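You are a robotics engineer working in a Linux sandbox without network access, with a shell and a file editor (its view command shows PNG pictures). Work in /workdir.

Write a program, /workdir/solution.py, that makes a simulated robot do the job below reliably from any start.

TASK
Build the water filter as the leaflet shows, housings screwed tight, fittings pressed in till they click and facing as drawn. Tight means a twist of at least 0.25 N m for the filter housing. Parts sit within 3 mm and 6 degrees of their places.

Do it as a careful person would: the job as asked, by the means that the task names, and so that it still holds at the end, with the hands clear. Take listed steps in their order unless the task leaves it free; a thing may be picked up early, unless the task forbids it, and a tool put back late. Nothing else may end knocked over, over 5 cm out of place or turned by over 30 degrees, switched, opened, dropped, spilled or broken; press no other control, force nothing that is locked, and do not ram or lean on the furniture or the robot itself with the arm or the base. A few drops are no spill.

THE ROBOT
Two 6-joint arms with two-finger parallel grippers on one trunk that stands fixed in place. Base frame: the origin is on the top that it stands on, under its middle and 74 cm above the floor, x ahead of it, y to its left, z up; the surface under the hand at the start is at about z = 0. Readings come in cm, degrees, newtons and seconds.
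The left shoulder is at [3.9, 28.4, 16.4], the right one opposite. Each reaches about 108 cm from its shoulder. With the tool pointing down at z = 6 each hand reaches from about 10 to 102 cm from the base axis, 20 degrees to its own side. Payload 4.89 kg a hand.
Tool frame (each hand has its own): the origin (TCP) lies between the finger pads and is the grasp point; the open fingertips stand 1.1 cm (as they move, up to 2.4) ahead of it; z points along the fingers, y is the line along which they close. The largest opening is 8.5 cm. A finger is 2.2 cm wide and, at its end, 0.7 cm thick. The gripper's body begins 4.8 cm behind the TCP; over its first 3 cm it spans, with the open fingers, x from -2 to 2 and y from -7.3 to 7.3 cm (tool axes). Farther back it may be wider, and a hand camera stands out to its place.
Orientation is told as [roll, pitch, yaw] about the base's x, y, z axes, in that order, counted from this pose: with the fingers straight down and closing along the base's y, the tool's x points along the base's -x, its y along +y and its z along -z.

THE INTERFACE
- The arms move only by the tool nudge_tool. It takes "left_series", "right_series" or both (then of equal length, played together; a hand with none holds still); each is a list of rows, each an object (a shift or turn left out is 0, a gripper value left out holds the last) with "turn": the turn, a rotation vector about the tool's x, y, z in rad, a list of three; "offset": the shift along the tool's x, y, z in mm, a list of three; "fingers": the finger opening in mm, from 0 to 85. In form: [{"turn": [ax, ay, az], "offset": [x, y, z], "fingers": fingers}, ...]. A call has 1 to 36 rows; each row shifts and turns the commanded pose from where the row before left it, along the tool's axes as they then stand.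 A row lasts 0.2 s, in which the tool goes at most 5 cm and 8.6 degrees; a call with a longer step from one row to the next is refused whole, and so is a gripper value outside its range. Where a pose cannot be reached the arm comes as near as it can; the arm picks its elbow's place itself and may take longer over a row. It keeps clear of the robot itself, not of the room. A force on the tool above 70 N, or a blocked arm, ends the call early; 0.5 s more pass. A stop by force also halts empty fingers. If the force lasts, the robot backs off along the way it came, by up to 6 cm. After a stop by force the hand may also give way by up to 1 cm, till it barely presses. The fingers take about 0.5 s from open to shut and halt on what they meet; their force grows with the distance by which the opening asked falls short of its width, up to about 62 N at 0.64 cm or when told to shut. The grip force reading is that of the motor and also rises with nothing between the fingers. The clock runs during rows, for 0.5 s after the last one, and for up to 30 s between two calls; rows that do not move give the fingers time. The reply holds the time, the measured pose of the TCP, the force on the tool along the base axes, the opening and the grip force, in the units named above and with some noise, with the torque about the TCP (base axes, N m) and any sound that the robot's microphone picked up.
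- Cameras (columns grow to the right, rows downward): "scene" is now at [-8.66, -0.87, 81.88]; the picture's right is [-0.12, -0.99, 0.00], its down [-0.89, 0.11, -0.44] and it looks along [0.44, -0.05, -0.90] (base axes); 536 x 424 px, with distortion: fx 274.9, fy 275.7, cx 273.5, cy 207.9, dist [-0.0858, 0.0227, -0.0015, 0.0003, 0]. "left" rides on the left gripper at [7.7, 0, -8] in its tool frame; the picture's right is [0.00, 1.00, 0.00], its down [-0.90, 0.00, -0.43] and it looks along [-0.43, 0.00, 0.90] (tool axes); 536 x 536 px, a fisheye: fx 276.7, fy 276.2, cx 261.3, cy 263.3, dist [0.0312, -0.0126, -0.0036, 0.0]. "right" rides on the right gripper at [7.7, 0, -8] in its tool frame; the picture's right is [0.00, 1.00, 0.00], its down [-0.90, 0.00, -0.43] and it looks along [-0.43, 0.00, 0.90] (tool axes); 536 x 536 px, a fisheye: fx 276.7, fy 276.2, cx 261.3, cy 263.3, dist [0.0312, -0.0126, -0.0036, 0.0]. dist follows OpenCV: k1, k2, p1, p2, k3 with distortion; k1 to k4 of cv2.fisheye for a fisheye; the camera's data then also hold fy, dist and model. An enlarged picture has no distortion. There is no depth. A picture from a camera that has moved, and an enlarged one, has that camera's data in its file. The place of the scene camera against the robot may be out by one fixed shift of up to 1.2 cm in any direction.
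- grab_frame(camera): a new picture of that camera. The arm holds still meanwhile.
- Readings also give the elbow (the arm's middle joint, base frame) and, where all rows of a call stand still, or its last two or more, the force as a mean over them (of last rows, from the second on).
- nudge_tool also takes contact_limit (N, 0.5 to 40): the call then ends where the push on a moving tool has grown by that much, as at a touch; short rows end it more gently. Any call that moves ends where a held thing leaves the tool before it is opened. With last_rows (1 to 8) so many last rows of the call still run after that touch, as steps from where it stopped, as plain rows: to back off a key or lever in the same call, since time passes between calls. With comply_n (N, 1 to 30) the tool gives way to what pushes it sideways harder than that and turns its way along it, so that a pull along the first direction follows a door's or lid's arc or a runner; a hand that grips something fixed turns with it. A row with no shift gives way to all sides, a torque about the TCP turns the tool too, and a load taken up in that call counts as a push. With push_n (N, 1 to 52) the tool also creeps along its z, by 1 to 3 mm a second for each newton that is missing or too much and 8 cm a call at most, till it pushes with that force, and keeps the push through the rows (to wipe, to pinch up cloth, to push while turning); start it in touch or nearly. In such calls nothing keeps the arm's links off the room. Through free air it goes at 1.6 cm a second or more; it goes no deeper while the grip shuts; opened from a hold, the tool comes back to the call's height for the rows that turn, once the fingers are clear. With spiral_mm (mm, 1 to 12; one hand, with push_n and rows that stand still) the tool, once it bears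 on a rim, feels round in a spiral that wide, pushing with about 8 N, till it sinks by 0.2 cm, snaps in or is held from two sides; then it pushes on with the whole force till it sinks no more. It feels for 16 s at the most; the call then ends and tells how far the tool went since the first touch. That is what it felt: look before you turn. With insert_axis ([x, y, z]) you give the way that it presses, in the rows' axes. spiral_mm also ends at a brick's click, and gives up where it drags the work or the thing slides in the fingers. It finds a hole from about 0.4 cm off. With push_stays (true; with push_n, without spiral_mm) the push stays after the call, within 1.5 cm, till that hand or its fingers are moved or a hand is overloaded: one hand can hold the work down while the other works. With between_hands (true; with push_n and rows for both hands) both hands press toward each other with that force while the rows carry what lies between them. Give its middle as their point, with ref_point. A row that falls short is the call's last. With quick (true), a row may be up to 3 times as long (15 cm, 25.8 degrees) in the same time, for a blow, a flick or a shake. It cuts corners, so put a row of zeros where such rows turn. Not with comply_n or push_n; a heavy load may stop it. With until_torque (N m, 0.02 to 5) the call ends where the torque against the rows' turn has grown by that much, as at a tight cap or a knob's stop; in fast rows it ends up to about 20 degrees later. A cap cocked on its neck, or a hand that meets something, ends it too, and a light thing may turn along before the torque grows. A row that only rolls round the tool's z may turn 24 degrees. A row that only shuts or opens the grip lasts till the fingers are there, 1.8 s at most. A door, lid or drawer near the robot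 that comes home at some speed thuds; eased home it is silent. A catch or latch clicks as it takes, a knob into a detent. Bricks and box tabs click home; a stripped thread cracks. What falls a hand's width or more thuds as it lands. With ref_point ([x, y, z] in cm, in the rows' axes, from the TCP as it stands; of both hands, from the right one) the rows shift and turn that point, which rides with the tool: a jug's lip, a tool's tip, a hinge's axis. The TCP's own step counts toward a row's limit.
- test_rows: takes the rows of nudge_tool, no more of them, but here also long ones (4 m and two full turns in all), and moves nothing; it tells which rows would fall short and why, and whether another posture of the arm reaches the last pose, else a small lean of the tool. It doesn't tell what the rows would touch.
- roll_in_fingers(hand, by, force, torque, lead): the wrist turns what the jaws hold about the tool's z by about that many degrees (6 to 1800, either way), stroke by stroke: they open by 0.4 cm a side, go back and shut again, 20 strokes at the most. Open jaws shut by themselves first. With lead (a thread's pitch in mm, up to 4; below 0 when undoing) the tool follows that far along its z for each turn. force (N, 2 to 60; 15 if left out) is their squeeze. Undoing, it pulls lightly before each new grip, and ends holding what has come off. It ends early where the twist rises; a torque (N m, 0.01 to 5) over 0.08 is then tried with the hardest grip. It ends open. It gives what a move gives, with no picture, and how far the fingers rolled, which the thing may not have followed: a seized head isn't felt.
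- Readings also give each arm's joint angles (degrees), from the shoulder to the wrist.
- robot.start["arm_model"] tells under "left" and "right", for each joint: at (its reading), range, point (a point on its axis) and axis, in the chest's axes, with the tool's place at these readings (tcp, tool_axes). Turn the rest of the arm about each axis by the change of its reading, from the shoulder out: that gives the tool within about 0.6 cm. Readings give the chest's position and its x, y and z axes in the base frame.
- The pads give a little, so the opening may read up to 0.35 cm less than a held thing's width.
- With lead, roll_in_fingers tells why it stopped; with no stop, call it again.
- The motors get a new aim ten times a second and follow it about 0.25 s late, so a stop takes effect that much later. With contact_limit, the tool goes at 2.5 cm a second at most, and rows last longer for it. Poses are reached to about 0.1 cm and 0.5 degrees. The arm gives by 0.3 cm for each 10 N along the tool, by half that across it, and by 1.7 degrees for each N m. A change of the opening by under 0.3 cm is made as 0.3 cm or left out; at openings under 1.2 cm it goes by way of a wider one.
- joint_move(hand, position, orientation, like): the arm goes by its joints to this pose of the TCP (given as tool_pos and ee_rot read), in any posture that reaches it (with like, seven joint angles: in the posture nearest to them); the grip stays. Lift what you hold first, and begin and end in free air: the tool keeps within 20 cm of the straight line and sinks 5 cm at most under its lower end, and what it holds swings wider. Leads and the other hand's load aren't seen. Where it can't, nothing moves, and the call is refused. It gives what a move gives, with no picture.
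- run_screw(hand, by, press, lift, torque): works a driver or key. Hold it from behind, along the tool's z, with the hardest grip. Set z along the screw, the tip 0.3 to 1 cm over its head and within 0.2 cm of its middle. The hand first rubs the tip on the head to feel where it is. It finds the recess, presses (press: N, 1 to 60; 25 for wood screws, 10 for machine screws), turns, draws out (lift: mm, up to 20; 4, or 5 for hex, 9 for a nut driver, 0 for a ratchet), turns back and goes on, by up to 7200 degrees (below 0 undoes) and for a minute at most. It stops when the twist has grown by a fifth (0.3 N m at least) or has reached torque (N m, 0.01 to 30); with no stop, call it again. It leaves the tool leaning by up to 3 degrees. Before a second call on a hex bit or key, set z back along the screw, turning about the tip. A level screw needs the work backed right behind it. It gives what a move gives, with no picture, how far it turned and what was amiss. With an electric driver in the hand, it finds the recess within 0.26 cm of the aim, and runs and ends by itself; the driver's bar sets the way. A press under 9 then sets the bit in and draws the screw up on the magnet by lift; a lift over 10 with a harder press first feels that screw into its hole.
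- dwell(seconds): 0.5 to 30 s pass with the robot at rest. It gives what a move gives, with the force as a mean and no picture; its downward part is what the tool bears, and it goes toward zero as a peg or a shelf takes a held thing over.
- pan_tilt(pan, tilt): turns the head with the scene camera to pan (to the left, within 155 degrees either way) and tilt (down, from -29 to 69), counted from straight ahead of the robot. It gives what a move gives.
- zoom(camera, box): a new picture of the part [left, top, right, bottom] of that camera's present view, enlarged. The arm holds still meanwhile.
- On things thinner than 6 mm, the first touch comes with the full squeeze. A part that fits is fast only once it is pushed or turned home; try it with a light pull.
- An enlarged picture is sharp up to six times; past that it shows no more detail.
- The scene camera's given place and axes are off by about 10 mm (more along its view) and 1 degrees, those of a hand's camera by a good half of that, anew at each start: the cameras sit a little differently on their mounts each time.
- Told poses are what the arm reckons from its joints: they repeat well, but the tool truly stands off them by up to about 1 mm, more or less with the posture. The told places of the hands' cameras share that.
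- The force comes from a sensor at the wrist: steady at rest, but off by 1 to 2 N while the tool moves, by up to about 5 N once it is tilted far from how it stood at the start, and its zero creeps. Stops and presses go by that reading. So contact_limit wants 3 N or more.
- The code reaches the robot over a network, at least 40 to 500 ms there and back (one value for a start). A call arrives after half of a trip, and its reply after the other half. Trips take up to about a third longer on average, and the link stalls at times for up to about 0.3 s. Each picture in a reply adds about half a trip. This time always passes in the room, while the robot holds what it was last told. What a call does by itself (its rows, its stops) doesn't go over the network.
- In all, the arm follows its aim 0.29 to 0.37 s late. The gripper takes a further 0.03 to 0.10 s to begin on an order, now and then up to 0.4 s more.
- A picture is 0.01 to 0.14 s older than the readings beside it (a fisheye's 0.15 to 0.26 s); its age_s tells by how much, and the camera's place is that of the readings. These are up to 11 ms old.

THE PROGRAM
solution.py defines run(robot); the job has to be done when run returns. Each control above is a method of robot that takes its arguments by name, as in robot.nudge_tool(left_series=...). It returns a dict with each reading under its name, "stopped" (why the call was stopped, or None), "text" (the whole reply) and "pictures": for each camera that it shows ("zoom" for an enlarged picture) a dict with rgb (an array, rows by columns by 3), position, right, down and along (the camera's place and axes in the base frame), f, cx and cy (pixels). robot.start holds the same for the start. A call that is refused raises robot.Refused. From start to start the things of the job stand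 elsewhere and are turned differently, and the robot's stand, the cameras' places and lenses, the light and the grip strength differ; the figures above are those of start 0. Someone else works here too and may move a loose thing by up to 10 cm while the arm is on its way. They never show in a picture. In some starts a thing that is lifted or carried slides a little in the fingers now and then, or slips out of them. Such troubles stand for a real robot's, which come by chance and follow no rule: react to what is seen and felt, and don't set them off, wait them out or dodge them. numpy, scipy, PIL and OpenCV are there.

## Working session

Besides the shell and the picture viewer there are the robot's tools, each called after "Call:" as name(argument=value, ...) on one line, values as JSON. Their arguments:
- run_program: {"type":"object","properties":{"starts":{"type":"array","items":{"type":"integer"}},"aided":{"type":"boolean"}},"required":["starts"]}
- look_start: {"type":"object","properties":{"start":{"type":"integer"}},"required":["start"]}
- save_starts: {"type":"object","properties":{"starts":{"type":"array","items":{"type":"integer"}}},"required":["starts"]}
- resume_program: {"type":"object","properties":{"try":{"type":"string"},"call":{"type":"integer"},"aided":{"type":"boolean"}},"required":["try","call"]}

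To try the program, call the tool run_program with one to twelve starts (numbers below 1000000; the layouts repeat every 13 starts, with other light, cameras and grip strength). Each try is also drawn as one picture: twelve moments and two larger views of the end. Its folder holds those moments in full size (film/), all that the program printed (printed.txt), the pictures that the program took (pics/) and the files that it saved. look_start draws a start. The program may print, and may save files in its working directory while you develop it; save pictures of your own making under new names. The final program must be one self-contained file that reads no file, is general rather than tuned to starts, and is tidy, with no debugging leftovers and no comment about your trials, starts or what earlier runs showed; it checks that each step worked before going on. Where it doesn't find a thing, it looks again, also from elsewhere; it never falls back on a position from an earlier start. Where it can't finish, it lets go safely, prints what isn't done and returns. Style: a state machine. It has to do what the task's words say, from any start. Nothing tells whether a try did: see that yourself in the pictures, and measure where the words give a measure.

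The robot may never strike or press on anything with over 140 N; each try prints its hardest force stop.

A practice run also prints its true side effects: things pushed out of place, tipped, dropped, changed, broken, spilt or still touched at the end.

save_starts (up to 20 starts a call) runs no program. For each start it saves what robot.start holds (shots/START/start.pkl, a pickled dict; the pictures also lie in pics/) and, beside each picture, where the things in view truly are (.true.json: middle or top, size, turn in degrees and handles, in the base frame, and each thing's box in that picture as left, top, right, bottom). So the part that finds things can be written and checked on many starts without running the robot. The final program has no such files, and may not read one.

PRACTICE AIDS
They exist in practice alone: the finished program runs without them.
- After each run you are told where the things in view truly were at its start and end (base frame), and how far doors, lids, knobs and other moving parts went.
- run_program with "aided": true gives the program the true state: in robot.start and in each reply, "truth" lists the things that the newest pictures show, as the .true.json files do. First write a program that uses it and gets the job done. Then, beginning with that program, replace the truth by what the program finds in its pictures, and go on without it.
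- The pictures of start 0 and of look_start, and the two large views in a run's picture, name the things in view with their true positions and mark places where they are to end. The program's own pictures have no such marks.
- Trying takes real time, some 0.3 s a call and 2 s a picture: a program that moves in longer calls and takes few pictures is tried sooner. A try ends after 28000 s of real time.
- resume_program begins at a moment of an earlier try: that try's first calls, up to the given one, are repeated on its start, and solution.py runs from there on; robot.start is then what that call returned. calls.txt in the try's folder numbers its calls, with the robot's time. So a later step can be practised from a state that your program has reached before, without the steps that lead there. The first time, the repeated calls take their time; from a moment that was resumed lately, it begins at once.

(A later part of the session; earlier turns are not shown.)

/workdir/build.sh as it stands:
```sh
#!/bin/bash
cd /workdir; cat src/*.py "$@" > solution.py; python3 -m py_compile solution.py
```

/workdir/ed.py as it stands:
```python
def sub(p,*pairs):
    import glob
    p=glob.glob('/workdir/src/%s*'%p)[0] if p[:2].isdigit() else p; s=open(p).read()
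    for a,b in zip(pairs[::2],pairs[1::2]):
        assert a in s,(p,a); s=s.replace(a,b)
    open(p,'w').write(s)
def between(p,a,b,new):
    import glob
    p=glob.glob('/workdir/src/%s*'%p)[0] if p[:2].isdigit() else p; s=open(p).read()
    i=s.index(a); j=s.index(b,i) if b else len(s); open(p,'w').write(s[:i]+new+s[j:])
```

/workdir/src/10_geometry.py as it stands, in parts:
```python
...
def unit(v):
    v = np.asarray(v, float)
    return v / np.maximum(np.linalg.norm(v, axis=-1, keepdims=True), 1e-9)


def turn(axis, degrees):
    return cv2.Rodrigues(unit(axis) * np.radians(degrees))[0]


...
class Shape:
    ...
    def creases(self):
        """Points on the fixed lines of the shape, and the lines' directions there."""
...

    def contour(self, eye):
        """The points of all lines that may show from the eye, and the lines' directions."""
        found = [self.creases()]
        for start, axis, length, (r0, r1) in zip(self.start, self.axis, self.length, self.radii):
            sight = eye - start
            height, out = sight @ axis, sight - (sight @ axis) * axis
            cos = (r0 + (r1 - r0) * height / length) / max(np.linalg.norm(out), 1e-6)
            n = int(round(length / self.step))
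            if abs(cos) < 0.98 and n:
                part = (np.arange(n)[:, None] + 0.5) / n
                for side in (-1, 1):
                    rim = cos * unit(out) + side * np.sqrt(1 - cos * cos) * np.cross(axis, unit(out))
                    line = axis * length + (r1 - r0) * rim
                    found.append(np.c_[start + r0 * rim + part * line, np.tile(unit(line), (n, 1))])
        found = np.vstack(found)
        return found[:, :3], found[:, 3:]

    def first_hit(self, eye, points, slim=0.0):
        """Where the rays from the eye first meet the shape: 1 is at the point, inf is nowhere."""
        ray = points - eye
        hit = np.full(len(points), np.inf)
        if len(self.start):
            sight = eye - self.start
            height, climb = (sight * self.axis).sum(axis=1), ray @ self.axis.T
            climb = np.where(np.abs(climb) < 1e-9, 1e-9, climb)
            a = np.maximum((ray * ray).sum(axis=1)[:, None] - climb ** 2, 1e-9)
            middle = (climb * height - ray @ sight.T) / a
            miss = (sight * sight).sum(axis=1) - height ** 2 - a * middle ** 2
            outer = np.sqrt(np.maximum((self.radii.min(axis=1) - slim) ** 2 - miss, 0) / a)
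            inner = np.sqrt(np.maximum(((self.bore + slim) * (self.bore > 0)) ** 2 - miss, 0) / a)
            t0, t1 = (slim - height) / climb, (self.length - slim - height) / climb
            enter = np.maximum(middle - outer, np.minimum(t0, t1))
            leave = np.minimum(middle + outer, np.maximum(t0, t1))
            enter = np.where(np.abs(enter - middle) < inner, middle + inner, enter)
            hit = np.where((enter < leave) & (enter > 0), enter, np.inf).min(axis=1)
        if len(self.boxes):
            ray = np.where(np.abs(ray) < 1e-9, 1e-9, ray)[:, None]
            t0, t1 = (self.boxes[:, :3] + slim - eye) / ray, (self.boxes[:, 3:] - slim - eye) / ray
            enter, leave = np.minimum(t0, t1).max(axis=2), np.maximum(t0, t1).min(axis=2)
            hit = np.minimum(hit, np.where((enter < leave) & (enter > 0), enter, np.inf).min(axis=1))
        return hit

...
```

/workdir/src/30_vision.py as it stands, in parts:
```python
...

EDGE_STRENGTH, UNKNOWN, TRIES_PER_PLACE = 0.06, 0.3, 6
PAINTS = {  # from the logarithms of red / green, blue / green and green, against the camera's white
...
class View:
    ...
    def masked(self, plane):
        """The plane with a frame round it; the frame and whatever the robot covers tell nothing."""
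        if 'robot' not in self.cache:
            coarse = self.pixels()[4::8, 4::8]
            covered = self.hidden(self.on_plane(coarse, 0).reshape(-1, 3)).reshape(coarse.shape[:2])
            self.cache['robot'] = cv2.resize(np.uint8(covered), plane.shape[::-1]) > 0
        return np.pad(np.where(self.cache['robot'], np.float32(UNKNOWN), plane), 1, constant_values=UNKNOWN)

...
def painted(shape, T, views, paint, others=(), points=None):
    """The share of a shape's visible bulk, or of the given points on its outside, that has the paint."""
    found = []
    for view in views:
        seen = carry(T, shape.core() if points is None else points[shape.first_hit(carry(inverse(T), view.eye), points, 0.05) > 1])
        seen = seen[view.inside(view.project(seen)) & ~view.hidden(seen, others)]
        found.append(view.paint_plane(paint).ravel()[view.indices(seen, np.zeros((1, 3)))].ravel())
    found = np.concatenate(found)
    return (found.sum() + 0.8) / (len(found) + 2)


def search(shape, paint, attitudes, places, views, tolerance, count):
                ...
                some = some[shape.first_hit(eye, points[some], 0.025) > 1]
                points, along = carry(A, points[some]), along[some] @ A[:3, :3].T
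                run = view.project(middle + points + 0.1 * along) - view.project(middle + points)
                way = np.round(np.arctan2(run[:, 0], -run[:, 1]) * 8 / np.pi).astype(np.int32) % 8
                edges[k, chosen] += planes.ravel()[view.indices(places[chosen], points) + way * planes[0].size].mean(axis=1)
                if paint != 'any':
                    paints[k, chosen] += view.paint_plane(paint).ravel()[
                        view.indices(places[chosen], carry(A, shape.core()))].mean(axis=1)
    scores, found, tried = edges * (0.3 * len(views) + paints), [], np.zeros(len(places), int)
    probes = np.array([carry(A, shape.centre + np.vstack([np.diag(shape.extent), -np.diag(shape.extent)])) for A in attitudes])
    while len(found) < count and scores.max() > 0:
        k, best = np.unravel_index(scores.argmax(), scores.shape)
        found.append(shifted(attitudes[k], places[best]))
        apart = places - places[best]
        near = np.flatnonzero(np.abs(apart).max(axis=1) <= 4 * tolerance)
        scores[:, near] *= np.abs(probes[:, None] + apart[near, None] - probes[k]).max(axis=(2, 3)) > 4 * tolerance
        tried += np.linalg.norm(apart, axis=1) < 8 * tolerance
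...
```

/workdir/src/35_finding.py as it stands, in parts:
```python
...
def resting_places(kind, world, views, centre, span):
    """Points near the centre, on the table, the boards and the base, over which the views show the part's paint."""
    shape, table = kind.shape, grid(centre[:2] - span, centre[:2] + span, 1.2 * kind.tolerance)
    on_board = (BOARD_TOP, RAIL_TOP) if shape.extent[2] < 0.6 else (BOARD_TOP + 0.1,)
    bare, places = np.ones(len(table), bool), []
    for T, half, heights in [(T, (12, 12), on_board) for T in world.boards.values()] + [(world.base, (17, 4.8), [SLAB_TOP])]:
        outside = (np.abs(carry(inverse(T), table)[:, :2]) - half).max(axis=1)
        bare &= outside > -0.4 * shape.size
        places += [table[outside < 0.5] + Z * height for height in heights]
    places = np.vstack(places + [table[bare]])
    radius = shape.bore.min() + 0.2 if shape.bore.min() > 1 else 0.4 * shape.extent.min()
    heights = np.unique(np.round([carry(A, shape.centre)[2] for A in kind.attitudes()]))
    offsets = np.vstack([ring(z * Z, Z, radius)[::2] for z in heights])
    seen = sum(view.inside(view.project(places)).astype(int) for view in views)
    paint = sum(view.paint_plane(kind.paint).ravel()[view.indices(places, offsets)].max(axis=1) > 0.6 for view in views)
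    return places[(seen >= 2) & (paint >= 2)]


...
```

```bash
cd /workdir && sed -n 1,270p src/70_builder.py
```

```text
# ---------------------------------------------------------------------------- the state machine

PATIENCE = 16
HOVER, HOOK_TILT = 0.45, 5
PRESS_GRASP = Grasp(pose(Z * (0.5 + fingertip(4.8)), DOWN), 4.8)
SCREW_HEIGHT, FREE_TURNING, TIGHT = 13.3, 900, 0.45
LANDMARKS = {  # shape, paint, a rough pose, how far off it may stand, its yaws, tolerance, width of the picture
    'base': (BASE, 'any', flat_pose(32, 0, 0), (19, 25), range(0, 180, 4), 0.5, 66),
    'left': (BOARD, 'wood', flat_pose(38, 30, 0), (17, 20), range(-44, 46, 4), 0.6, 66),
    'right': (BOARD, 'wood', flat_pose(38, -30, 0), (17, 20), range(-44, 46, 4), 0.6, 66),
    'leaflet': (LEAFLET, 'any', pose((60, 0, 0), turn(Y, 30)), (17, 38), range(-30, 31, 3), 0.75, 90)}


class Builder:
    """Builds the filter. Each state is a method that does one step and returns the next state."""

    def __init__(self, robot):
        self.link, self.world = Link(robot), World()
        self.hands = left, right = [Hand(self.link, side, self.world) for side in ('left', 'right')]
        left.other, right.other = right, left
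        self.hand, self.todo, self.attempts = left, assembly(), 0
        self.thing, self.move, self.frame = None, None, None
        self.places, self.second_chance = [], False

    def run(self):
        state = self.overview
        while state:
            try:
                state = state()
            except Trouble as trouble:
                print(f'{self.seat.name}: {trouble}')
                state = self.recover

    # ---- helpers

    @property
    def seat(self):
        return self.todo[0]

    def count_attempt(self):
        """Counts one more attempt at the present seat, and tells whether that is one too many."""
        self.attempts += 1
        return self.attempts > PATIENCE

    def use(self, hand):
        hand.other.park()
        self.hand = hand
        return hand

    def use_nearest(self, point):
        return self.use(self.hands[int(point[1] < 0)])

    def seek_near(self, *points):
        """Starts a search that begins at the points and goes on over the whole table."""
        known = [T[:3, 3] + 3 * X for T in (*self.world.boards.values(), self.world.base)]
        everywhere = known + list(grid((22, -54), (48, 54), 26))
        if points:
            everywhere.sort(key=lambda place: np.linalg.norm(place - points[0]))
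        self.places = [point * (1, 1, 0) for point in points] + everywhere
        return self.seek

    def lose(self, *things):
        self.world.things = [thing for thing in self.world.things if thing not in things]
        self.thing = None
        return self.seek_near(*(thing.centre for thing in things))

    def review(self, views):
        """The loose things that should show in the views, but don't."""
        gone = []
        for thing in self.world.loose():
            others = self.world.bodies(thing)
            in_view = [view for view in views if agreement(*thing.body, [view], others)[1] > 0.65
                       and view.inside(view.project(carry(thing.T, thing.kind.shape.core()))).all()]
            if thing is not self.thing and len(in_view) > 1:
                seen = thing.kind.refine(thing.T, in_view, others)
                if seen.score > thing.score:
                    thing.T, thing.score = seen.T, seen.score
                elif seen.score < min(FOUND - 0.08, thing.score - 0.2):
                    gone.append(thing)
        return gone

    def follow_base(self, views):
        """Takes the base's pose from the views. Tells whether it is still about where it was."""
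        others = [thing.body for thing in self.world.things]
        T = fit(BASE, self.world.base, views, [0.5, 0.25, 0.12, 0.06], (0.8, 0.8, 0, 0, 0, 3), others)
        found = agreement(BASE, T, views, others, reach=0.08)[0] > 0.45
        if found:
            self.world.move_base(T)
        return found

    def find_base(self):
        """Finds the base anew after it has been moved."""
        views = self.hand.look(self.world.base[:3, 3], 46, 56, 2)
        self.world.move_base(spot(BASE, self.world.base, views, 13, range(-45, 46, 3), 0.4, count=8)[1])
        if not self.follow_base(views):
            raise Trouble('the base is not in sight')

    def plan(self):
        """The next move for the chosen part: by good grasps if possible, else by poor ones, else to tip it over."""
        move = Planner(self.hands, self.thing, [self.seat]).first_move(9)
        for goals in ([self.seat], topplings(self.world, self.thing)):
            move = move or Planner(self.hands, self.thing, goals, askew_grasps(self.world, self.thing)).first_move(10)
        if not move:
            raise Trouble('there is no way to take the part')
        return move

    def measure_grip(self, view):
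        """Finds how the load sits in the fingers. It may have slid or turned between the pads."""
        hand, kind = self.hand, self.thing.kind
        if not hand.has_load():
            raise Trouble('the part has slipped out')
        skew = np.degrees(0.05 / kind.shape.size) + 3 * (self.move.grasp not in Grasp.all_of(kind))

        def reading(grip):
            T = fit(kind.shape, hand.T @ grip, [view], [0.15, 0.08, 0.05, 0.03], (0.2, 0.08, 0.2, skew, 5, skew),
                    tint=kind.tint, axes=hand.T[:3, :3])
            return kind.likeness(T, [view], ()), inverse(hand.T) @ T

        score, grip = reading(hand.firm_grip)
        if score < 0.72:
            slid = max((reading(shifted(pivoted(hand.firm_grip, turn(Y, a), 1.5 * Z), (x, 0, z))) for a, x, z in
                        itertools.product((-12, 0, 12), (-0.5, 0, 0.5), (-0.3, 0.2, 0.8))), key=lambda pair: pair[0])
            if slid[0] > max(score + 0.1, FOUND):
                score, grip = slid
                hand.firm_grip = grip
        if score > 0.35:
            hand.grip, self.thing.T = grip, hand.T @ grip

    def check_grip(self):
        self.measure_grip(self.hand.picture(carry(self.hand.T @ self.hand.grip, self.thing.kind.shape.centre),
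                                            2.2 * self.thing.kind.shape.size + 2))

    def tool_at(self, height):
        """The tool's pose that holds the load at that height over its target."""
        return raised(self.frame @ self.move.target, height) @ inverse(self.hand.grip)

    def height(self):
        """How high the load is over its target."""
        return (self.hand.T @ self.hand.grip - self.frame @ self.move.target)[2, 3]

    def set_down(self):
        """Lowers the load onto a roomy place of the table, just as it is held, and lets it go."""
        hand = self.hand
        for place in roomy_places(self.world, hand.held):
            if hand.travel(shifted(hand.T, (place - carry(hand.T @ hand.grip, hand.held.kind.shape.centre)) * (1, 1, 0))):
                break
        hand.feel(raised(hand.aim, -hand.aim[2, 3]), 5)
        hand.held.T = hand.T @ hand.grip
        hand.let_go(LET_GO, 5)

    # ---- states: getting to know the table

    def overview(self):
        """Finds the base, the boards and the leaflet roughly, with the scene camera."""
        if self.attempts:
            self.link.call('pan_tilt', pan=(0, 12, -12)[self.attempts % 3], tilt=(55, 64)[self.attempts % 2])
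        picture = self.link.call('grab_frame', camera='scene')['pictures']['scene']
        camera, robot, found = Camera('scene', picture), self.hands[0].pieces() + self.hands[1].pieces(), {}
        for name, (shape, paint, rough, span, yaws, tolerance, width) in LANDMARKS.items():
            part = camera.box_around(told_pose(picture), carry(rough, shape.centre), width)
            view = View(camera, self.link.call('zoom', camera='scene', box=part)['pictures']['zoom'], robot)
            score, found[name] = spot(shape, rough, [view], np.array(span), yaws, tolerance, paint, 6)
            if score < 0.25:
                raise Trouble(f'the scene camera does not show the {name} {"board" if shape is BOARD else "clearly"}')
        self.world.base, self.world.leaflet, self.world.boards = found.pop('base'), found.pop('leaflet'), found
        return self.survey

    def survey(self):
        """Calibrates the hands' cameras on the base, and finds the parts."""
        world, zones = self.world, []
        world.set_room(UNSEEN)
        rough_base, rough_boards = world.base, dict(world.boards)
        for hand in self.hands:
            hand.fingers(5)
            hand.park()
        for hand in self.hands:
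            middle = world.base[:3, 3] + 3 * Z
            views = self.use(hand).look(middle, 42, 40, 3, rolling=0.15)
            pads = hand.picture(carry(hand.T, 0.5 * Z), 10)
            pads.robot_pieces = []
            world.base, quality = calibrate(hand.camera, world.base, views, pads, pad_marks(hand.width), hand.T)
            if quality < 0.6:
                raise Trouble(f'the {hand.side} camera could not be calibrated')
            board = pose(rough_boards[hand.side][:3, 3])
            zones += [(views, middle, 18), (hand.look(board[:3, 3] + (3, 0, 2), 46, 44, 3), board[:3, 3] + 3 * X, 21)]
            quality, world.boards[hand.side] = spot(BOARDS[hand.side], board, zones[-1][0], 12, range(-30, 31, 3), 0.45, count=8)
            if quality < 0.45:
                raise Trouble(f'the {hand.side} board does not show clearly')
        world.leaflet = shifted(world.leaflet, world.base[:3, 3] - rough_base[:3, 3])
        world.set_room()
        world.things = detect(world.missing(), world, [zones[0], zones[1], zones[3]])
        return self.seek_near()

    def seek(self):
        """Looks at one place after another for the parts whose place is not known."""
        world = self.world
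        if not world.missing() or not self.places:
            return self.choose
        place = self.places.pop(0)
        try:
            views = self.use_nearest(place).look(place + 2 * Z, 44, 44, 3)
        except Trouble:
            return self.seek
        gone = self.review(views)
        world.things = [thing for thing in world.things if thing not in gone]
        for any_way in (False, True):
            world.things += detect(world.missing(), world, [(views, place, 20)], any_way)
        return self.seek

    # ---- states: fetching a part

    def choose(self):
        """Picks the part that is easiest to bring to the next seat."""
        if not self.todo or self.count_attempt():
            return self.finish
        things, dearest = self.world.loose(self.seat.kind), np.inf
        if not things:
            return self.seek_near()
        self.thing = things[0]
        for thing in things if len(things) > 1 else ():
            move = Planner(self.hands, thing, [self.seat]).first_move(dearest)
            if move:
                self.thing, dearest = thing, move.cost
        return self.locate

    def locate(self):
        """Looks closely at the chosen part and at its neighbours."""
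        thing, size = self.thing, self.thing.kind.shape.size
        views = self.use_nearest(thing.centre).look(thing.centre, max(25, 3.5 * size), 2 * size + 12, 2 + (tilt(thing.T) > 15),
                                                    subject=(*thing.body, self.world.bodies(thing)),
                                                    along=thing.T[:3, 2] * isinstance(thing.kind, Knob))
        found = []
        for any_way in (False, True):
            if not any(seen.score > FOUND + 0.15 for seen in found):
                found += detect({thing.kind: 1}, self.world, [(views, thing.centre, 2)], any_way, thing)
        if not found:
            return self.lose(thing)
        seen = max(found, key=lambda seen: seen.score)
        thing.T, thing.score = seen.T, seen.score
        gone = self.review(views)
        return self.lose(*gone) if gone else self.pick

    def pick(self):
        """Takes the part and lifts it, unless it is in its seat and only wants another push."""
        thing, kind = self.thing, self.thing.kind
        move = self.move = self.plan()
        hand, grasp, others = self.use(move.hand), move.grasp, self.world.bodies(thing)
        thing.failed.append(move.source @ grasp.G)
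        hand.fingers(move.opening)
        hand.go(backed(move.source @ grasp.G, grasp.approach))
        view = hand.picture(thing.centre, 2.2 * kind.shape.size + 3)
        source = fit(kind.shape, move.source, [view], [0.25, 0.12, 0.06, 0.03], (0.3, 0.3, 0.02, 0.5, 0.5, 2), others, kind.tint)
        if kind.likeness(source, [view], others) < 0.4 - 0.1 * (len(thing.failed) - 1):
            raise Trouble('the part is no longer where it was')
        hand.settle(backed(source @ grasp.G, grasp.approach))
        if hand.feel(source @ grasp.G, 6) > 0.25:
            raise Trouble('the hand met something on its way to the part')
        hand.settle(source @ grasp.G)
        grip = inverse(hand.T) @ source
        hand.fingers(grasp.width - (0.55 if kind.shape is CARTRIDGE else 0.75))
        if not -0.35 < hand.width - grasp.width < 0.35:
            raise Trouble('the fingers did not shut on the part as planned')
        hand.held, hand.held_width = thing, hand.width
        hand.grip = hand.firm_grip = shifted(grip, -Y * (grip - inverse(grasp.G))[1, 3])
        if thing.seat:
            return self.push
        hand.straight(raised(hand.aim, LIFT), 1.0, rest=1)
        self.check_grip()
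        thing.failed, thing.pressed, self.second_chance = [], False, True
        return self.bring
```

```bash
cd /workdir && sed -n 271,530p src/70_builder.py; cat exp/dev.py exp/lim.py sm.sh t28.py
```

```text
    def bring(self):
        """Carries the part to above its seat, or to above a place where it can be taken in a better way."""
        hand, thing, grasp, world = self.hand, self.thing, self.move.grasp, self.world
        as_held = Grasp(inverse(hand.grip), grasp.width, 0, grasp.approach)
        move = Planner(self.hands, thing, [self.seat], in_hand=(hand, as_held)).first_move(10)
        if move:
            self.move.seat, self.move.target = move.seat, move.target
        seat, self.frame = self.move.seat, self.move.seat.frame(world)
        heights = [seat.shaft + 1.5]
        if seat is self.seat:
            top = max([BOSS_TOP] + [carry(other.T, other.kind.shape.skin()[:, :3])[:, 2].max() for other in world.things if other.seat])
            heights = np.linspace(max(top + 1.5 - seat.T[2, 3], heights[0]), heights[0], 3)
        if not any(hand.travel(self.tool_at(height), 12) for height in np.unique(heights)[::-1]):
            raise Trouble('there is no clear way to carry the part')
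        self.check_grip()
        if seat is self.seat and not self.follow_base([hand.picture((self.frame @ seat.T)[:3, 3] * (1, 1, 0) + 4 * Z, 30)]):
            self.find_base()
            return self.finish if self.count_attempt() else self.bring
        return self.align

    # ---- states: putting a part in

    def align(self):
        """Brings the part just over the mouth of its seat, going by pictures that show both."""
        hand, seat, world = self.hand, self.move.seat, self.world
        self.frame = seat.frame(world)
        hand.settle(self.tool_at(max(self.height(), seat.shaft + HOVER)))
        if hand.feel(self.tool_at(seat.mouth + HOVER), 6) > 0.3:
            raise Trouble('the part met something on its way down')
        mouth = (self.frame @ self.move.target)[:3, 3] + Z * seat.mouth
        below = [thing for thing in world.things if thing.seat and seat.fit == 'push' and np.linalg.norm(thing.centre - mouth) < 5]
        shape, T = below[0].body if below else (BASE if seat is self.seat else BOARDS.get(seat.support), self.frame)
        for _ in range(3 if shape else 0):
            view = hand.picture(mouth + Z, 15 if self.thing.kind.shape.size > 4 else 12)
            self.measure_grip(view)
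            others = [thing.body for thing in world.things if thing not in below]
            seen = fit(shape, T, [view], [0.15, 0.08, 0.05, 0.03], (0.3, 0.3, 0.02 if below else 0.15, 0.3, 0.3, 1), others)
            self.frame, T = seen @ inverse(T) @ self.frame, seen
            off = np.linalg.norm((self.tool_at(seat.mouth + HOVER) - hand.T)[:3, 3])
            hand.settle(self.tool_at(seat.mouth + HOVER), hand.grip[:3, 3])
            if off < 0.2:
                break
        return self.hook if seat.fit == 'hook' else self.insert

    def hook(self):
        """Hooks a gasket's far side over its boss, and draws the near side after it."""
        hand = self.hand
        centre = (self.frame @ self.move.target)[:3, 3]
        far = unit((centre - hand.T[:3, 3]) * (1, 1, 0))

        def tilted(height, shift):
            return shifted(pivoted(self.tool_at(height), turn(np.cross(Z, far), HOOK_TILT), centre + Z * height), shift * far)

        hand.settle(tilted(self.seat.mouth + HOVER, 0.1), hand.grip[:3, 3])
        hand.feel(tilted(self.seat.mouth - 0.7, 0.1), 4, 0.1)
        hand.straight(tilted(self.height() + 0.05, -0.08), rest=2)
        return self.release

    def insert(self):
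        """Lowers the part into its seat, feeling round for the mouth if it bears on the rim."""
        hand, seat = self.hand, self.move.seat
        hand.feel(self.tool_at(seat.landing - (0.4 if seat.mouth else 1.0)), 20 if seat.fit == 'push' else 5, 0.2)
        if seat.mouth and seat.fit != 'screw' and self.height() > seat.mouth - 0.3 and hand.has_load():
            hand.play([hand.aim] * 2, push_n=20 if seat.fit in ('push', 'click') else 9, spiral_mm=4,
                      insert_axis=(-hand.T[2, :3]).tolist())
        entered = self.height() < seat.mouth - 0.3
        return self.push if seat.fit == 'push' or (seat.fit == 'click' and entered) else self.release

    def push(self):
        """Pushes the part straight home: firmly, and then harder unless it has clicked."""
        for force in (25, 40):
            if self.hand.has_load() and not self.link.clicked:
                self.hand.feel(raised(self.hand.aim, -2.5), force, 0.2)
        return self.release

    def release(self):
        """Lets the part go where it is."""
        hand, thing = self.hand, self.thing
        thing.T = hand.T @ hand.grip
        thing.seat = thing.seat or (self.seat if self.move.seat is self.seat else None)
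        hand.let_go(LET_GO, self.move.grasp.approach)
        return self.inspect if thing.seat else self.choose

    def inspect(self):
        """Looks at how the part sits in its seat, and decides what it still needs."""
        hand, thing, seat, kind = self.hand, self.thing, self.seat, self.thing.kind
        if seat.fit == 'click' and self.link.clicked:
            return self.accept
        if self.count_attempt():
            return self.finish
        home, width = self.world.base @ seat.T, 2 * kind.shape.size + 12
        middle = carry(home, kind.shape.centre)
        views = hand.look(middle, max(25, 3.5 * kind.shape.size), width, 2, [hand.picture(middle, width)],
                          (kind.shape, home, self.world.bodies(thing)))
        if not self.follow_base(views):
            self.find_base()
            return self.inspect
        home, others = self.world.base @ seat.T, self.world.bodies(thing)

        def reading(height, slack, credit=0.0):
            T = fit(kind.shape, raised(home, height), views, [0.25, 0.12, 0.06, 0.04], slack, others, kind.tint)
            return kind.likeness(T, views, others) + credit, T

        found = [reading(height, (0.4, 0.4, 0.4, 8, 8, 6)) for height in np.linspace(0, seat.mouth, 4)]
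        thing.score, thing.T = max(found + [reading(0, (0.02, 0.02, 0.005, 0.1, 0.1, 6), 0.06)], key=lambda pair: pair[0])
        *aside, height = thing.T[:3, 3] - home[:3, 3]
        centred = thing.score > FOUND - 0.1 and np.hypot(*aside) < 0.35
        entered = centred and height < seat.mouth - 0.3
        if centred and seat.fit == 'screw':
            return self.screw
        if entered and seat.fit != 'click' and (height < 0.55 if thing.pressed else height < 0.2 and tilt(thing.T) < 5):
            return self.accept
        if centred and seat.fit == 'hook':
            return self.press
        if entered and not thing.pressed:
            thing.pressed = True
            return self.pick
        thing.seat = None
        return self.locate

    def press(self):
        """Pushes a gasket down its boss with two fingertips, one of them on its highest side."""
        slope = self.thing.T[:2, 2]
        stances = np.array(sorted(self.world.base @ self.seat.T @ SPINS, key=lambda T: -abs(T[:2, 1] @ slope)))
        for count, hand in itertools.product((6, len(stances)), (self.hand, self.hand.other)):
            best = station(hand, self.thing, stances[:count], PRESS_GRASP, 0, 0)[1]
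            if best is not None:
                break
        else:
            raise Trouble('there is no way to press the gasket')
        self.use(hand).fingers(PRESS_GRASP.width)
        hand.go(raised(stances[best] @ PRESS_GRASP.G, 2.5))
        view = hand.picture(stances[best][:3, 3] + Z, 12)
        base = fit(BASE, self.world.base, [view], [0.15, 0.08, 0.05, 0.03], (0.3, 0.3, 0.1, 0.3, 0.3, 1), [self.thing.body])
        down = base @ inverse(self.world.base) @ stances[best] @ PRESS_GRASP.G
        hand.settle(raised(down, 2.2))
        hand.feel(raised(down, -1.2), 35)
        self.thing.pressed = abs((hand.T - down)[2, 3]) < 0.25
        hand.straight(raised(down, 4), rest=1)
        return self.inspect

    def wrench(self):
        """The hand that can turn the housing furthest in one stroke, with the stroke's first and last wrist angle."""
        offers, top = [], pose(np.r_[self.thing.centre[:2], SCREW_HEIGHT], DOWN)
        bodies = self.world.bodies(self.thing) + self.world.room
        for hand in (self.hand, self.hand.other):
            def is_free(angle):
                T = hand.rolled(top, angle)
                return T is not None and hand.can_take([T, raised(T, 4)]) and crowding([T], 7.0, bodies)[0] < 1
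            runs = [list(run) for free, run in itertools.groupby(np.arange(-165, 166, 15) * hand.roll_sense, is_free) if free]
            offers += [(len(run), hand, run[0], run[-1]) for run in runs if len(run) > 5]
        if not offers:
            raise Trouble('no hand can turn the housing')
        return max(offers, key=lambda offer: offer[0])[1:]

    def screw(self):
        """Turns the housing down, stroke by stroke, until it is tight."""
        hand, first, last = self.wrench()
        thing, top = self.thing, pose(np.r_[self.thing.centre[:2], SCREW_HEIGHT], DOWN)
        self.use(hand).fingers(7.0)
        hand.go(raised(hand.rolled(top, first), 4))
        view = hand.picture(thing.centre + 2 * Z, 17)
        thing.T = fit(HOUSING, thing.T, [view], [0.2, 0.1, 0.05], (0.2, 0.2, 0.05, 0.5, 0.5, 0), self.world.bodies(thing))
        top = pose(np.r_[carry(thing.T, 8 * Z)[:2], SCREW_HEIGHT], DOWN)
        hand.settle(raised(hand.rolled(top, first), 4))
        if hand.feel(hand.rolled(top, first), 8) > 0.3:
            raise Trouble('the hand met something on its way to the housing')
        stroke, seated = abs(last - first), False
        for _ in range(int(2 + 2000 / stroke)):
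            hand.fingers(4.6)
            if not 4.95 < hand.width < 5.7:
                raise Trouble('the fingers did not shut on the housing')
            if seated and self.tighten():
                hand.aim = hand.T
                hand.let_go(1.2, 5)
                return self.accept
            if not seated:
                quick = np.clip(FREE_TURNING - thing.turned, 0, stroke)
                seated = any(hand.spin(degrees, step, push_n=push, until_torque=0.15)
                             for degrees, step, push in ((quick, 22, 6), (stroke - quick, 3.5, 12)) if degrees > 1)
            else:
                seated = False
            thing.turned += abs(hand.q[5] - first)
            hand.fingers(6.5)
            hand.aim = hand.T
            hand.straight(hand.rolled(top, hand.q[5]))
            hand.spin((first - hand.q[5]) * hand.roll_sense, 23)
        raise Trouble('the housing does not get tight')

    def tighten(self):
        """Turns on in small steps. Tells whether the twist has become tight; it is left standing then."""
        for _ in range(12):
            self.hand.play([self.hand.aim @ flat_pose(0, 0, 2.5)] * 3, push_n=15)
            if self.hand.reading('wrist_torque')[2] > TIGHT:
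                return True
        return False

    def accept(self):
        """Notes that the part is home."""
        self.thing.seat, self.thing.T = self.seat, self.world.base @ self.seat.T
        self.todo.pop(0)
        self.thing, self.attempts, self.link.clicked = None, 0, False
        return self.choose

    # ---- states: when something went wrong, and the end

    def recover(self):
        """Frees the hand, and goes on from what is still known."""
        hand, thing = self.hand, self.thing
        if self.count_attempt():
            return self.finish
        if not self.world.things:
            return self.overview
        hand.play([hand.aim] * 3)
        hand.aim = hand.T
        if hand.has_load() and (thing.seat or self.link.clicked):
            return self.release
        if hand.has_load():
            now, lifted = hand.tool_gaps([hand.aim, raised(hand.aim, LIFT)])
            if lifted > min(now, 0.5):
                hand.feel(raised(hand.aim, LIFT), 15)
            if self.second_chance:
                self.second_chance = False
                self.check_grip()
                return self.bring
            self.set_down()
            return self.choose
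        slipped = hand.held
        if slipped:
            thing.T = hand.T @ hand.grip
            if np.linalg.norm((self.world.base @ self.seat.T - thing.T)[:2, 3]) < 1:
                thing.seat = self.seat
        hand.let_go(LET_GO, 4)
        if thing and thing.seat:
            return self.inspect
        return self.lose(thing) if slipped else self.choose

    def finish(self):
        """Leaves the hands empty and clear, and tells what is not done."""
        for hand in (self.hand, self.hand.other) if self.world.room else ():
            with contextlib.suppress(Trouble):
                if hand.has_load():
                    self.set_down()
                hand.held = None
                hand.park()
        print('Not done: ' + ', '.join(seat.name for seat in self.todo) if self.todo else 'The filter is built.')
        return None


def run(robot):
    Builder(robot).run()


# ================================================================= development wrapper (not in the final file)
import pickle, time, traceback, os, functools
np.set_printoptions(suppress=True, precision=2, linewidth=200)
_LOG = open('log.txt', 'w'); _CALLS = open('detail.txt', 'w'); _S = dict(n=0, pics=[], truth=None, t=0.0, k=0)
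def log(*a, detail=False):
    line = ' '.join(str(x) for x in a)
    for f in ([_CALLS] if detail else [_CALLS, _LOG]): f.write(line + '\n'); f.flush()
def showT(T): return '%s t%.1f y%.0f' % (T[:3, 3].round(2), tilt(T), np.degrees(np.arctan2(T[1, 0], T[0, 0])))
WORDS = {'gasket': 'gasket', 'white cartridge': 'white filter', 'black cartridge': 'black', 'green cartridge': 'green', 'plug': 'plug', 'housing': 'housing', 'gauge': 'gauge', 'elbow': 'elbow', 'knob': 'knob', 'collar': 'collar', 'spout': 'spout'}
def versus(kind, T):
    c = carry(T, kind.shape.centre)
    tt = [t for t in _S['truth'] or [] if WORDS[kind.name] in t['name'] and (kind.name == 'collar' or 'collar' not in t['name'])]
    if not tt: return ''
    t = min(tt, key=lambda t: np.linalg.norm(c - t['centre']))
    return '| true %s t%s y%s err %s' % (t['centre'], t.get('tilt'), t.get('yaw'), (c - t['centre']).round(2))
def base_versus(T):
    tt = [t for t in _S['truth'] or [] if 'base' in t['name']]
    return '| true %s y%s' % (tt[0]['centre'][:2], tt[0]['yaw']) if tt else ''

_call = Link.call
def _logged(self, tool, **k):
    _S['n'] += 1
    r = _call(self, tool, **k)
    if r.get('truth'): _S['truth'] = r['truth']
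    _S['t'] = r.get('time_s', _S['t'])
    side = 'left' if 'left_series' in k or k.get('camera') == 'left' else 'right'
    if tool == 'nudge_tool':
        rows = k[side + '_series']
        log('   #%d %s %s n%d %s f%s -> %s %s w%.2f g%.0f F%s M%s %s %s' % (_S['n'], tool[:5], side[0], len(rows), {a: b for a, b in k.items() if 'series' not in a and a != 'insert_axis'} or '', rows[-1].get('fingers', ''),
            r[side + '_tool_pos'], r[side + '_ee_rot'], r[side + '_grip_width'], r[side + '_grip_force'], r[side + '_force'], r[side + '_wrist_torque'], r['stopped'] or '', r.get('heard') or ''), detail=True)
        if r.get('heard'): log('      heard', r['heard'], '#%d' % _S['n'])
    elif tool == 'zoom':
        os.makedirs('my', exist_ok=True); cv2.imwrite('my/%04d.jpg' % _S['n'], r['pictures']['zoom']['rgb'][..., ::-1], [cv2.IMWRITE_JPEG_QUALITY, 97, cv2.IMWRITE_JPEG_SAMPLING_FACTOR, cv2.IMWRITE_JPEG_SAMPLING_FACTOR_444])
        _S['pics'].append(dict(n=_S['n'], cam=k['camera'], pic={a: b for a, b in r['pictures']['zoom'].items() if a != 'rgb'}, readings={a: b for a, b in self.readings.items() if a not in ('pictures', 'text')}))
        log('   #%d zoom %s %s' % (_S['n'], k['camera'], k['box']), detail=True)
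    elif tool == 'test_rows' and 'fall short' in r['text']: log('   #%d test_rows: %s' % (_S['n'], r['text'][:300]))
    return r
Link.call = _logged

def snapshot(b):
    w = b.world
    return dict(base=w.base, leaflet=w.leaflet, boards=dict(w.boards), todo=len(b.todo), n=_S['n'], hand=b.hand.side, attempts=b.attempts,
                things=[(t.kind.name, t.T, t.score, [s.name for s in assembly()].index(t.seat.name) if t.seat else None, t.turned) for t in w.things],
                thing=w.things.index(b.thing) if b.thing in w.things else None, cams={h.side: (h.camera.fix, h.camera.white) for h in b.hands})

def probe(cls, name, report):
    f = getattr(cls, name) if cls else globals()[name]
    @functools.wraps(f)
    def g(*a, **k):
        t0 = time.process_time(); r = f(*a, **k)
        text = report(r, *a, **k)
        if text: log('     ', name, text, '(%.1fs)' % (time.process_time() - t0) if time.process_time() - t0 > 2 else '')
        return r
    setattr(cls, name, g) if cls else globals().__setitem__(name, g)

probe(None, 'calibrate', lambda r, cam, *a: '%s q%.2f base %s %s fix %s %s' % (cam.name, r[1], showT(r[0]), base_versus(r[0]), cam.fix[:3, 3].round(2), turn_vector(cam.fix[:3, :3]).round(2)))
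probe(None, 'detect', lambda r, wanted, *a: '%s any=%s' % ([k.name for k in wanted] if len(wanted) < 5 else 'all', a[2:3]) + ''.join('\n          %s %.2f %s %s' % (t.kind.name, t.score, showT(t.T), versus(t.kind, t.T)) for t in r))
probe(Builder, 'review', lambda r, b, v: r and 'GONE ' + str([(t.kind.name, t.centre.round(1)) for t in r]))
probe(Builder, 'follow_base', lambda r, b, v: '%s %.2f %s %s' % (r, agreement(BASE, b.world.base, v, [t.body for t in b.world.things], reach=.08)[0], showT(b.world.base), base_versus(b.world.base)))
probe(Builder, 'measure_grip', lambda r, b, v: '%.2f d%s r%s w%.2f at %s %s' % (b.thing.kind.likeness(b.thing.T, [v], ()), (b.hand.grip @ b.move.grasp.G)[:3, 3].round(2) * 0 + (b.hand.grip - inverse(b.move.grasp.G))[:3, 3].round(2), turn_vector((b.hand.grip @ b.move.grasp.G)[:3, :3]).round(1), b.hand.width, showT(b.thing.T), versus(b.thing.kind, b.thing.T)))
probe(Planner, 'first_move', lambda r, p, *a: '%s n%d ' % (p.thing.kind.name, len(p.worked)) + ('%.2f %s w%.2f gcost%.2f lean%.0f open%.1f -> %s lean%.0f' % (r.cost, r.hand.side, r.grasp.width, r.grasp.cost, 180 - tilt(r.source @ r.grasp.G), r.opening, r.seat.name, 180 - tilt(r.target @ r.grasp.G)) if r else 'None'))
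probe(Builder, 'release', lambda r, b: 'at %s %s' % (showT(b.thing.T), 'height %.2f' % (b.thing.T - b.move.seat.frame(b.world) @ b.move.target)[2, 3]))
probe(Builder, 'press', lambda r, b: 'pressed %s' % b.thing.pressed)
probe(Hand, 'way_out', lambda r, h, *a: 'n%d' % len(r))
probe(Builder, 'tighten', lambda r, b: '%s turned %.0f' % (r, b.thing.turned))
probe(Builder, 'wrench', lambda r, b: '%s %s' % (r[0].side, r[1:]))
_fit = fit
def fit(shape, T, views, reaches, slack, others=(), tint=None, axes=None):
    r = _fit(shape, T, views, reaches, slack, others, tint, axes)
    caller = traceback.extract_stack(limit=2)[0].name
    if caller in ('pick', 'align', 'press', 'screw'):
        kind = [k for k in KINDS.values() if k.shape is shape]
        log('      fit in', caller, 'moved', (carry(r, shape.centre) - carry(T, shape.centre)).round(2), turn_vector(r[:3, :3] @ T[:3, :3].T).round(1), 'agree %.2f vis %.2f' % agreement(shape, r, views, others, tint),
            '%.2f %s' % (_S['b'].thing.kind.likeness(r, views, others), versus(_S['b'].thing.kind, r)) if caller in ('pick', 'screw') else '')
    return r

def run(robot):
    t0 = time.time(); state = 'overview'
    if robot.start['time_s'] > 0:
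        folder, k = open('/workdir/resume.txt').read().split()
        first, now = pickle.load(open(folder + '/start.pkl', 'rb')), robot.start
        snap = pickle.load(open(folder + '/states.pkl', 'rb'))[int(k)]; state, snap = snap['next'], snap['after']
        pickle.dump(first, open('start.pkl', 'wb'))
        import types
        b = Builder(types.SimpleNamespace(start=first)); b.link.robot = robot; w = b.world; _S['n'] = snap['n']
        b.link.readings = robot.dwell(seconds=0.5); _S['n'] += 1
        w.base, w.leaflet, w.boards = snap['base'], snap['leaflet'], snap['boards']; w.set_room(); seats = b.todo; b.todo = seats[len(seats) - snap['todo']:]
        for name, T, score, seat, turned in snap['things']:
            t = Thing(KINDS[name], T, score); t.seat = None if seat is None else seats[seat]; t.turned = turned; w.things.append(t)
        b.thing = None if snap['thing'] is None else w.things[snap['thing']]
        for h in b.hands:
            h.camera.fix, h.camera.white = snap['cams'][h.side]; h.aim = h.T
            if h.side == snap['hand']: b.hand = h
    else:
        pickle.dump(dict(robot.start), open('start.pkl', 'wb')); b = Builder(robot); _S['truth'] = robot.start.get('truth')
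    _S['b'] = b; states = []; state = getattr(b, state); limits = dict(STOP_AT=None, MAX_TROUBLE=99, MAX_TIME=5400)
    limits.update(globals().get('DEV', {})); troubles = 0
    try:
        while state:
            name, before, c0 = state.__name__, snapshot(b), time.process_time(); _S['pics'] = []
            log('[%d] %s #%d t%.0f real%.0f %s' % (len(states), name, _S['n'], _S['t'], time.time() - t0, b.seat.name if b.todo else ''))
            try:
                state = state()
            except Trouble as trouble:
                log('  !!! TROUBLE', trouble); troubles += 1
                state = b.recover
            finally:
                states.append(dict(name=name, before=before, after=snapshot(b), pics=_S['pics'], next=state and state.__name__))
                pickle.dump(states, open('states.pkl', 'wb'))
            if name == 'inspect' and b.thing and states[-1]['pics']: log('      seen %.2f %s off %s %s' % (b.thing.score, showT(b.thing.T), (b.thing.T - b.world.base @ b.seat.T)[:3, 3].round(2), versus(b.thing.kind, b.thing.T)))
            if name == 'overview': log('      base', showT(b.world.base), base_versus(b.world.base)) if b.world.base is not None else 0
            if (b.todo and name == 'accept' and b.seat.name == limits['STOP_AT']) or troubles > limits['MAX_TROUBLE'] or time.time() - t0 > limits['MAX_TIME']:
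                log('STOP'); break
    except Exception:
        log(traceback.format_exc()); print(traceback.format_exc()[-600:])
    log('END todo', len(b.todo), 'troubles', troubles, 't%.0f real%.0f' % (_S['t'], time.time() - t0))
    print('END todo', len(b.todo), 'troubles', troubles, 'real %.0f' % (time.time() - t0))
DEV=dict(MAX_TROUBLE=8,MAX_TIME=7000)
#!/bin/bash
# compact summary of a run folder: state sequence per seat, troubles
for d in "$@"; do echo "== $d"; python3 - $d <<'P'
import sys,re
seat=None; line=''; A={'choose':'c','locate':'l','pick':'P','bring':'b','align':'a','insert':'I','hook':'H','inspect':'i','press':'R','screw':'S','accept':'.','recover':'!','seek':'s','survey':'V','overview':'O','finish':'F','push':'u','release':'r'}
out=[]
for l in open(sys.argv[1]+'/log.txt'):
    m=re.match(r'\[(\d+)\] (\w+) #(\d+) t(\d+) real(\d+) ?(.*)',l)
    if m:
        if m[6]!=seat: seat=m[6]; out.append(' %s[%s]:'%(''.join(w[:3] for w in seat.split()[:1])+(seat.split()[-2][0] if 'dot' in seat else ''),m[1]))
        out.append(A.get(m[2],'<'+m[2]+'>')); k=m[1]
    elif 'TROUBLE' in l: out.append('{%s %s}'%(k,l.split('TROUBLE')[1].strip()[:70]))
    elif 'GONE' in l: out.append('{%s GONE}'%k)
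    elif 'heard' in l and 'snap' not in l: out.append('{%s}'%l.strip())
    elif l.startswith('END') or 'Error' in l: out.append(' '+l.strip())
print(''.join(out))
P
done
from dbg import *
import resource,cProfile,pstats
b,V=state(sys.argv[1],1); w=b.world; old=w.things; w.things=[]; print(len(V),'loaded MB',resource.getrusage(0).ru_maxrss>>10)
V=V[-14:]; zones=[(V[0:3],w.base[:3,3]+3*Z,18),(V[4:7],w.boards['left'][:3,3]+3*X,21),(V[11:14],w.boards['right'][:3,3]+3*X,21)]
pr=cProfile.Profile(); pr.enable(); t0=time.time(); F=detect(w.missing(),w,zones); pr.disable()
print('%.0fs'%(time.time()-t0),'MB',resource.getrusage(0).ru_maxrss>>10,len(F),len(old),[k for k in V[0].cache],[ (t.kind.name,round(t.score,2)) for t in F if min(np.linalg.norm(t.centre-o.centre) for o in old)>.3])
pstats.Stats(pr).sort_stats('tottime').print_stats(16)
```

```bash
cd /workdir && cat ed.py && cp -r src /tmp/src_bak1 && python3 - <<'E'
from ed import *
import glob,re
sub('10','''def turn(axis, degrees):''','''def cross(a, b):
    a, b = np.asarray(a), np.asarray(b)
    return (a * b.take((1, 2, 0), -1) - b * a.take((1, 2, 0), -1)).take((1, 2, 0), -1)


def turn(axis, degrees):''')
sub('10','''    return v / np.maximum(np.linalg.norm(v, axis=-1, keepdims=True), 1e-9)''','''    return v / np.sqrt((v * v).sum(axis=-1, keepdims=True) + 1e-18)''')
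for f in glob.glob('src/*.py'):
    s=open(f).read(); open(f,'w').write(s.replace('np.cross(','cross('))
between('10','    def contour(self, eye):','    def first_hit(','''    def contour(self, eye):
        """The points of all lines that may show from the eye, and the lines' directions."""
        sight, length, r0, r1 = eye - self.start, self.length[:, None], self.radii[:, :1], self.radii[:, 1:]
        height = (sight * self.axis).sum(axis=1, keepdims=True)
        out = sight - height * self.axis
        cos = (r0 + (r1 - r0) * height / length) / np.maximum(np.linalg.norm(out, axis=1, keepdims=True), 1e-6)
        counts = np.round(self.length / self.step).astype(int) * (np.abs(cos[:, 0]) < 0.98)
        owner = np.repeat(np.arange(len(counts)), counts)
        part = (np.arange(len(owner)) - (np.cumsum(counts) - counts)[owner] + 0.5) / counts[owner]
        front, aside = cos * unit(out), np.sqrt(np.maximum(1 - cos * cos, 0)) * cross(self.axis, unit(out))
        found = [self.creases()]
        for rim in (front - aside, front + aside):
            line = self.axis * length + (r1 - r0) * rim
            found.append(np.hstack([(self.start + r0 * rim)[owner] + part[:, None] * line[owner], unit(line)[owner]]))
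        found = np.vstack(found)
        return found[:, :3], found[:, 3:]

''')
sub('30','''        return np.pad(np.where(self.cache['robot'], np.float32(UNKNOWN), plane), 1, constant_values=UNKNOWN)''',
'''        return np.pad(np.where(self.cache['robot'], UNKNOWN, np.uint8(100 * plane + 0.5)), 1, constant_values=UNKNOWN)''')
sub('30','''"""The plane with a frame round it; the frame and whatever the robot covers tell nothing."""''','''"""The plane in per cent, with a frame round it; the frame and whatever the robot covers tell nothing."""''')
sub('30','EDGE_STRENGTH, UNKNOWN, TRIES_PER_PLACE = 0.06, 0.3, 6','EDGE_STRENGTH, UNKNOWN, TRIES_PER_PLACE = 0.06, np.uint8(30), 6')
sub('30','return (found.sum() + 0.8) / (len(found) + 2)','return (found.sum() / 100 + 0.8) / (len(found) + 2)')
sub('30','edges * (0.3 * len(views) + paints)','edges * (30 * len(views) + paints)')
sub('35','.max(axis=1) > 0.6 for view','.max(axis=1) > 60 for view')
E
./build.sh && python3 t28.py 028_start2
```

```text
def sub(p,*pairs):
    import glob
    p=glob.glob('/workdir/src/%s*'%p)[0] if p[:2].isdigit() else p; s=open(p).read()
    for a,b in zip(pairs[::2],pairs[1::2]):
        assert a in s,(p,a); s=s.replace(a,b)
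    open(p,'w').write(s)
def between(p,a,b,new):
    import glob
    p=glob.glob('/workdir/src/%s*'%p)[0] if p[:2].isdigit() else p; s=open(p).read()
    i=s.index(a); j=s.index(b,i) if b else len(s); open(p,'w').write(s[:i]+new+s[j:])
14 loaded MB 160
88s MB 335 17 17 ['robot', 'red', 3.0, 'white', 3.5, 'black', 'green', 'blue', 'clear', 'any', 'brass', 2.5, 'bluish', 'metal', 2.0] []
         17873965 function calls in 88.122 seconds

   Ordered by: internal time
   List reduced from 296 to 16 due to restriction <16>

   ncalls  tottime  percall  cumtime  percall filename:lineno(function)
   181801   13.982    0.000   21.128    0.000 /workdir/src/10_geometry.py:177(first_hit)
  1502964   12.215    0.000   12.215    0.000 {method 'reduce' of 'numpy.ufunc' objects}
       30   10.515    0.350   52.421    1.747 /workdir/src/30_vision.py:249(search)
       90    9.975    0.111   12.774    0.142 /workdir/src/30_vision.py:90(edge_planes)
   133956    6.497    0.000    8.796    0.000 /workdir/src/30_vision.py:135(<genexpr>)
    44652    5.953    0.000   16.043    0.000 /workdir/src/30_vision.py:130(indices)
   547264    2.817    0.000    2.926    0.000 /workdir/src/10_geometry.py:74(carry)
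    34956    2.501    0.000    5.366    0.000 /workdir/src/10_geometry.py:160(contour)
    14394    2.295    0.000    7.278    0.001 /workdir/src/30_vision.py:165(match)
   326524    1.304    0.000    2.640    0.000 /workdir/src/10_geometry.py:70(inverse)
    43316    1.288    0.000    1.288    0.000 {remap}
   314793    1.121    0.000    1.121    0.000 {method 'astype' of 'numpy.ndarray' objects}
   108161    0.992    0.000    2.535    0.000 /workdir/src/30_vision.py:69(project)
   219893    0.920    0.000    1.571    0.000 /workdir/src/10_geometry.py:6(unit)
    57424    0.778    0.000    2.061    0.000 /workdir/src/30_vision.py:185(<genexpr>)
```

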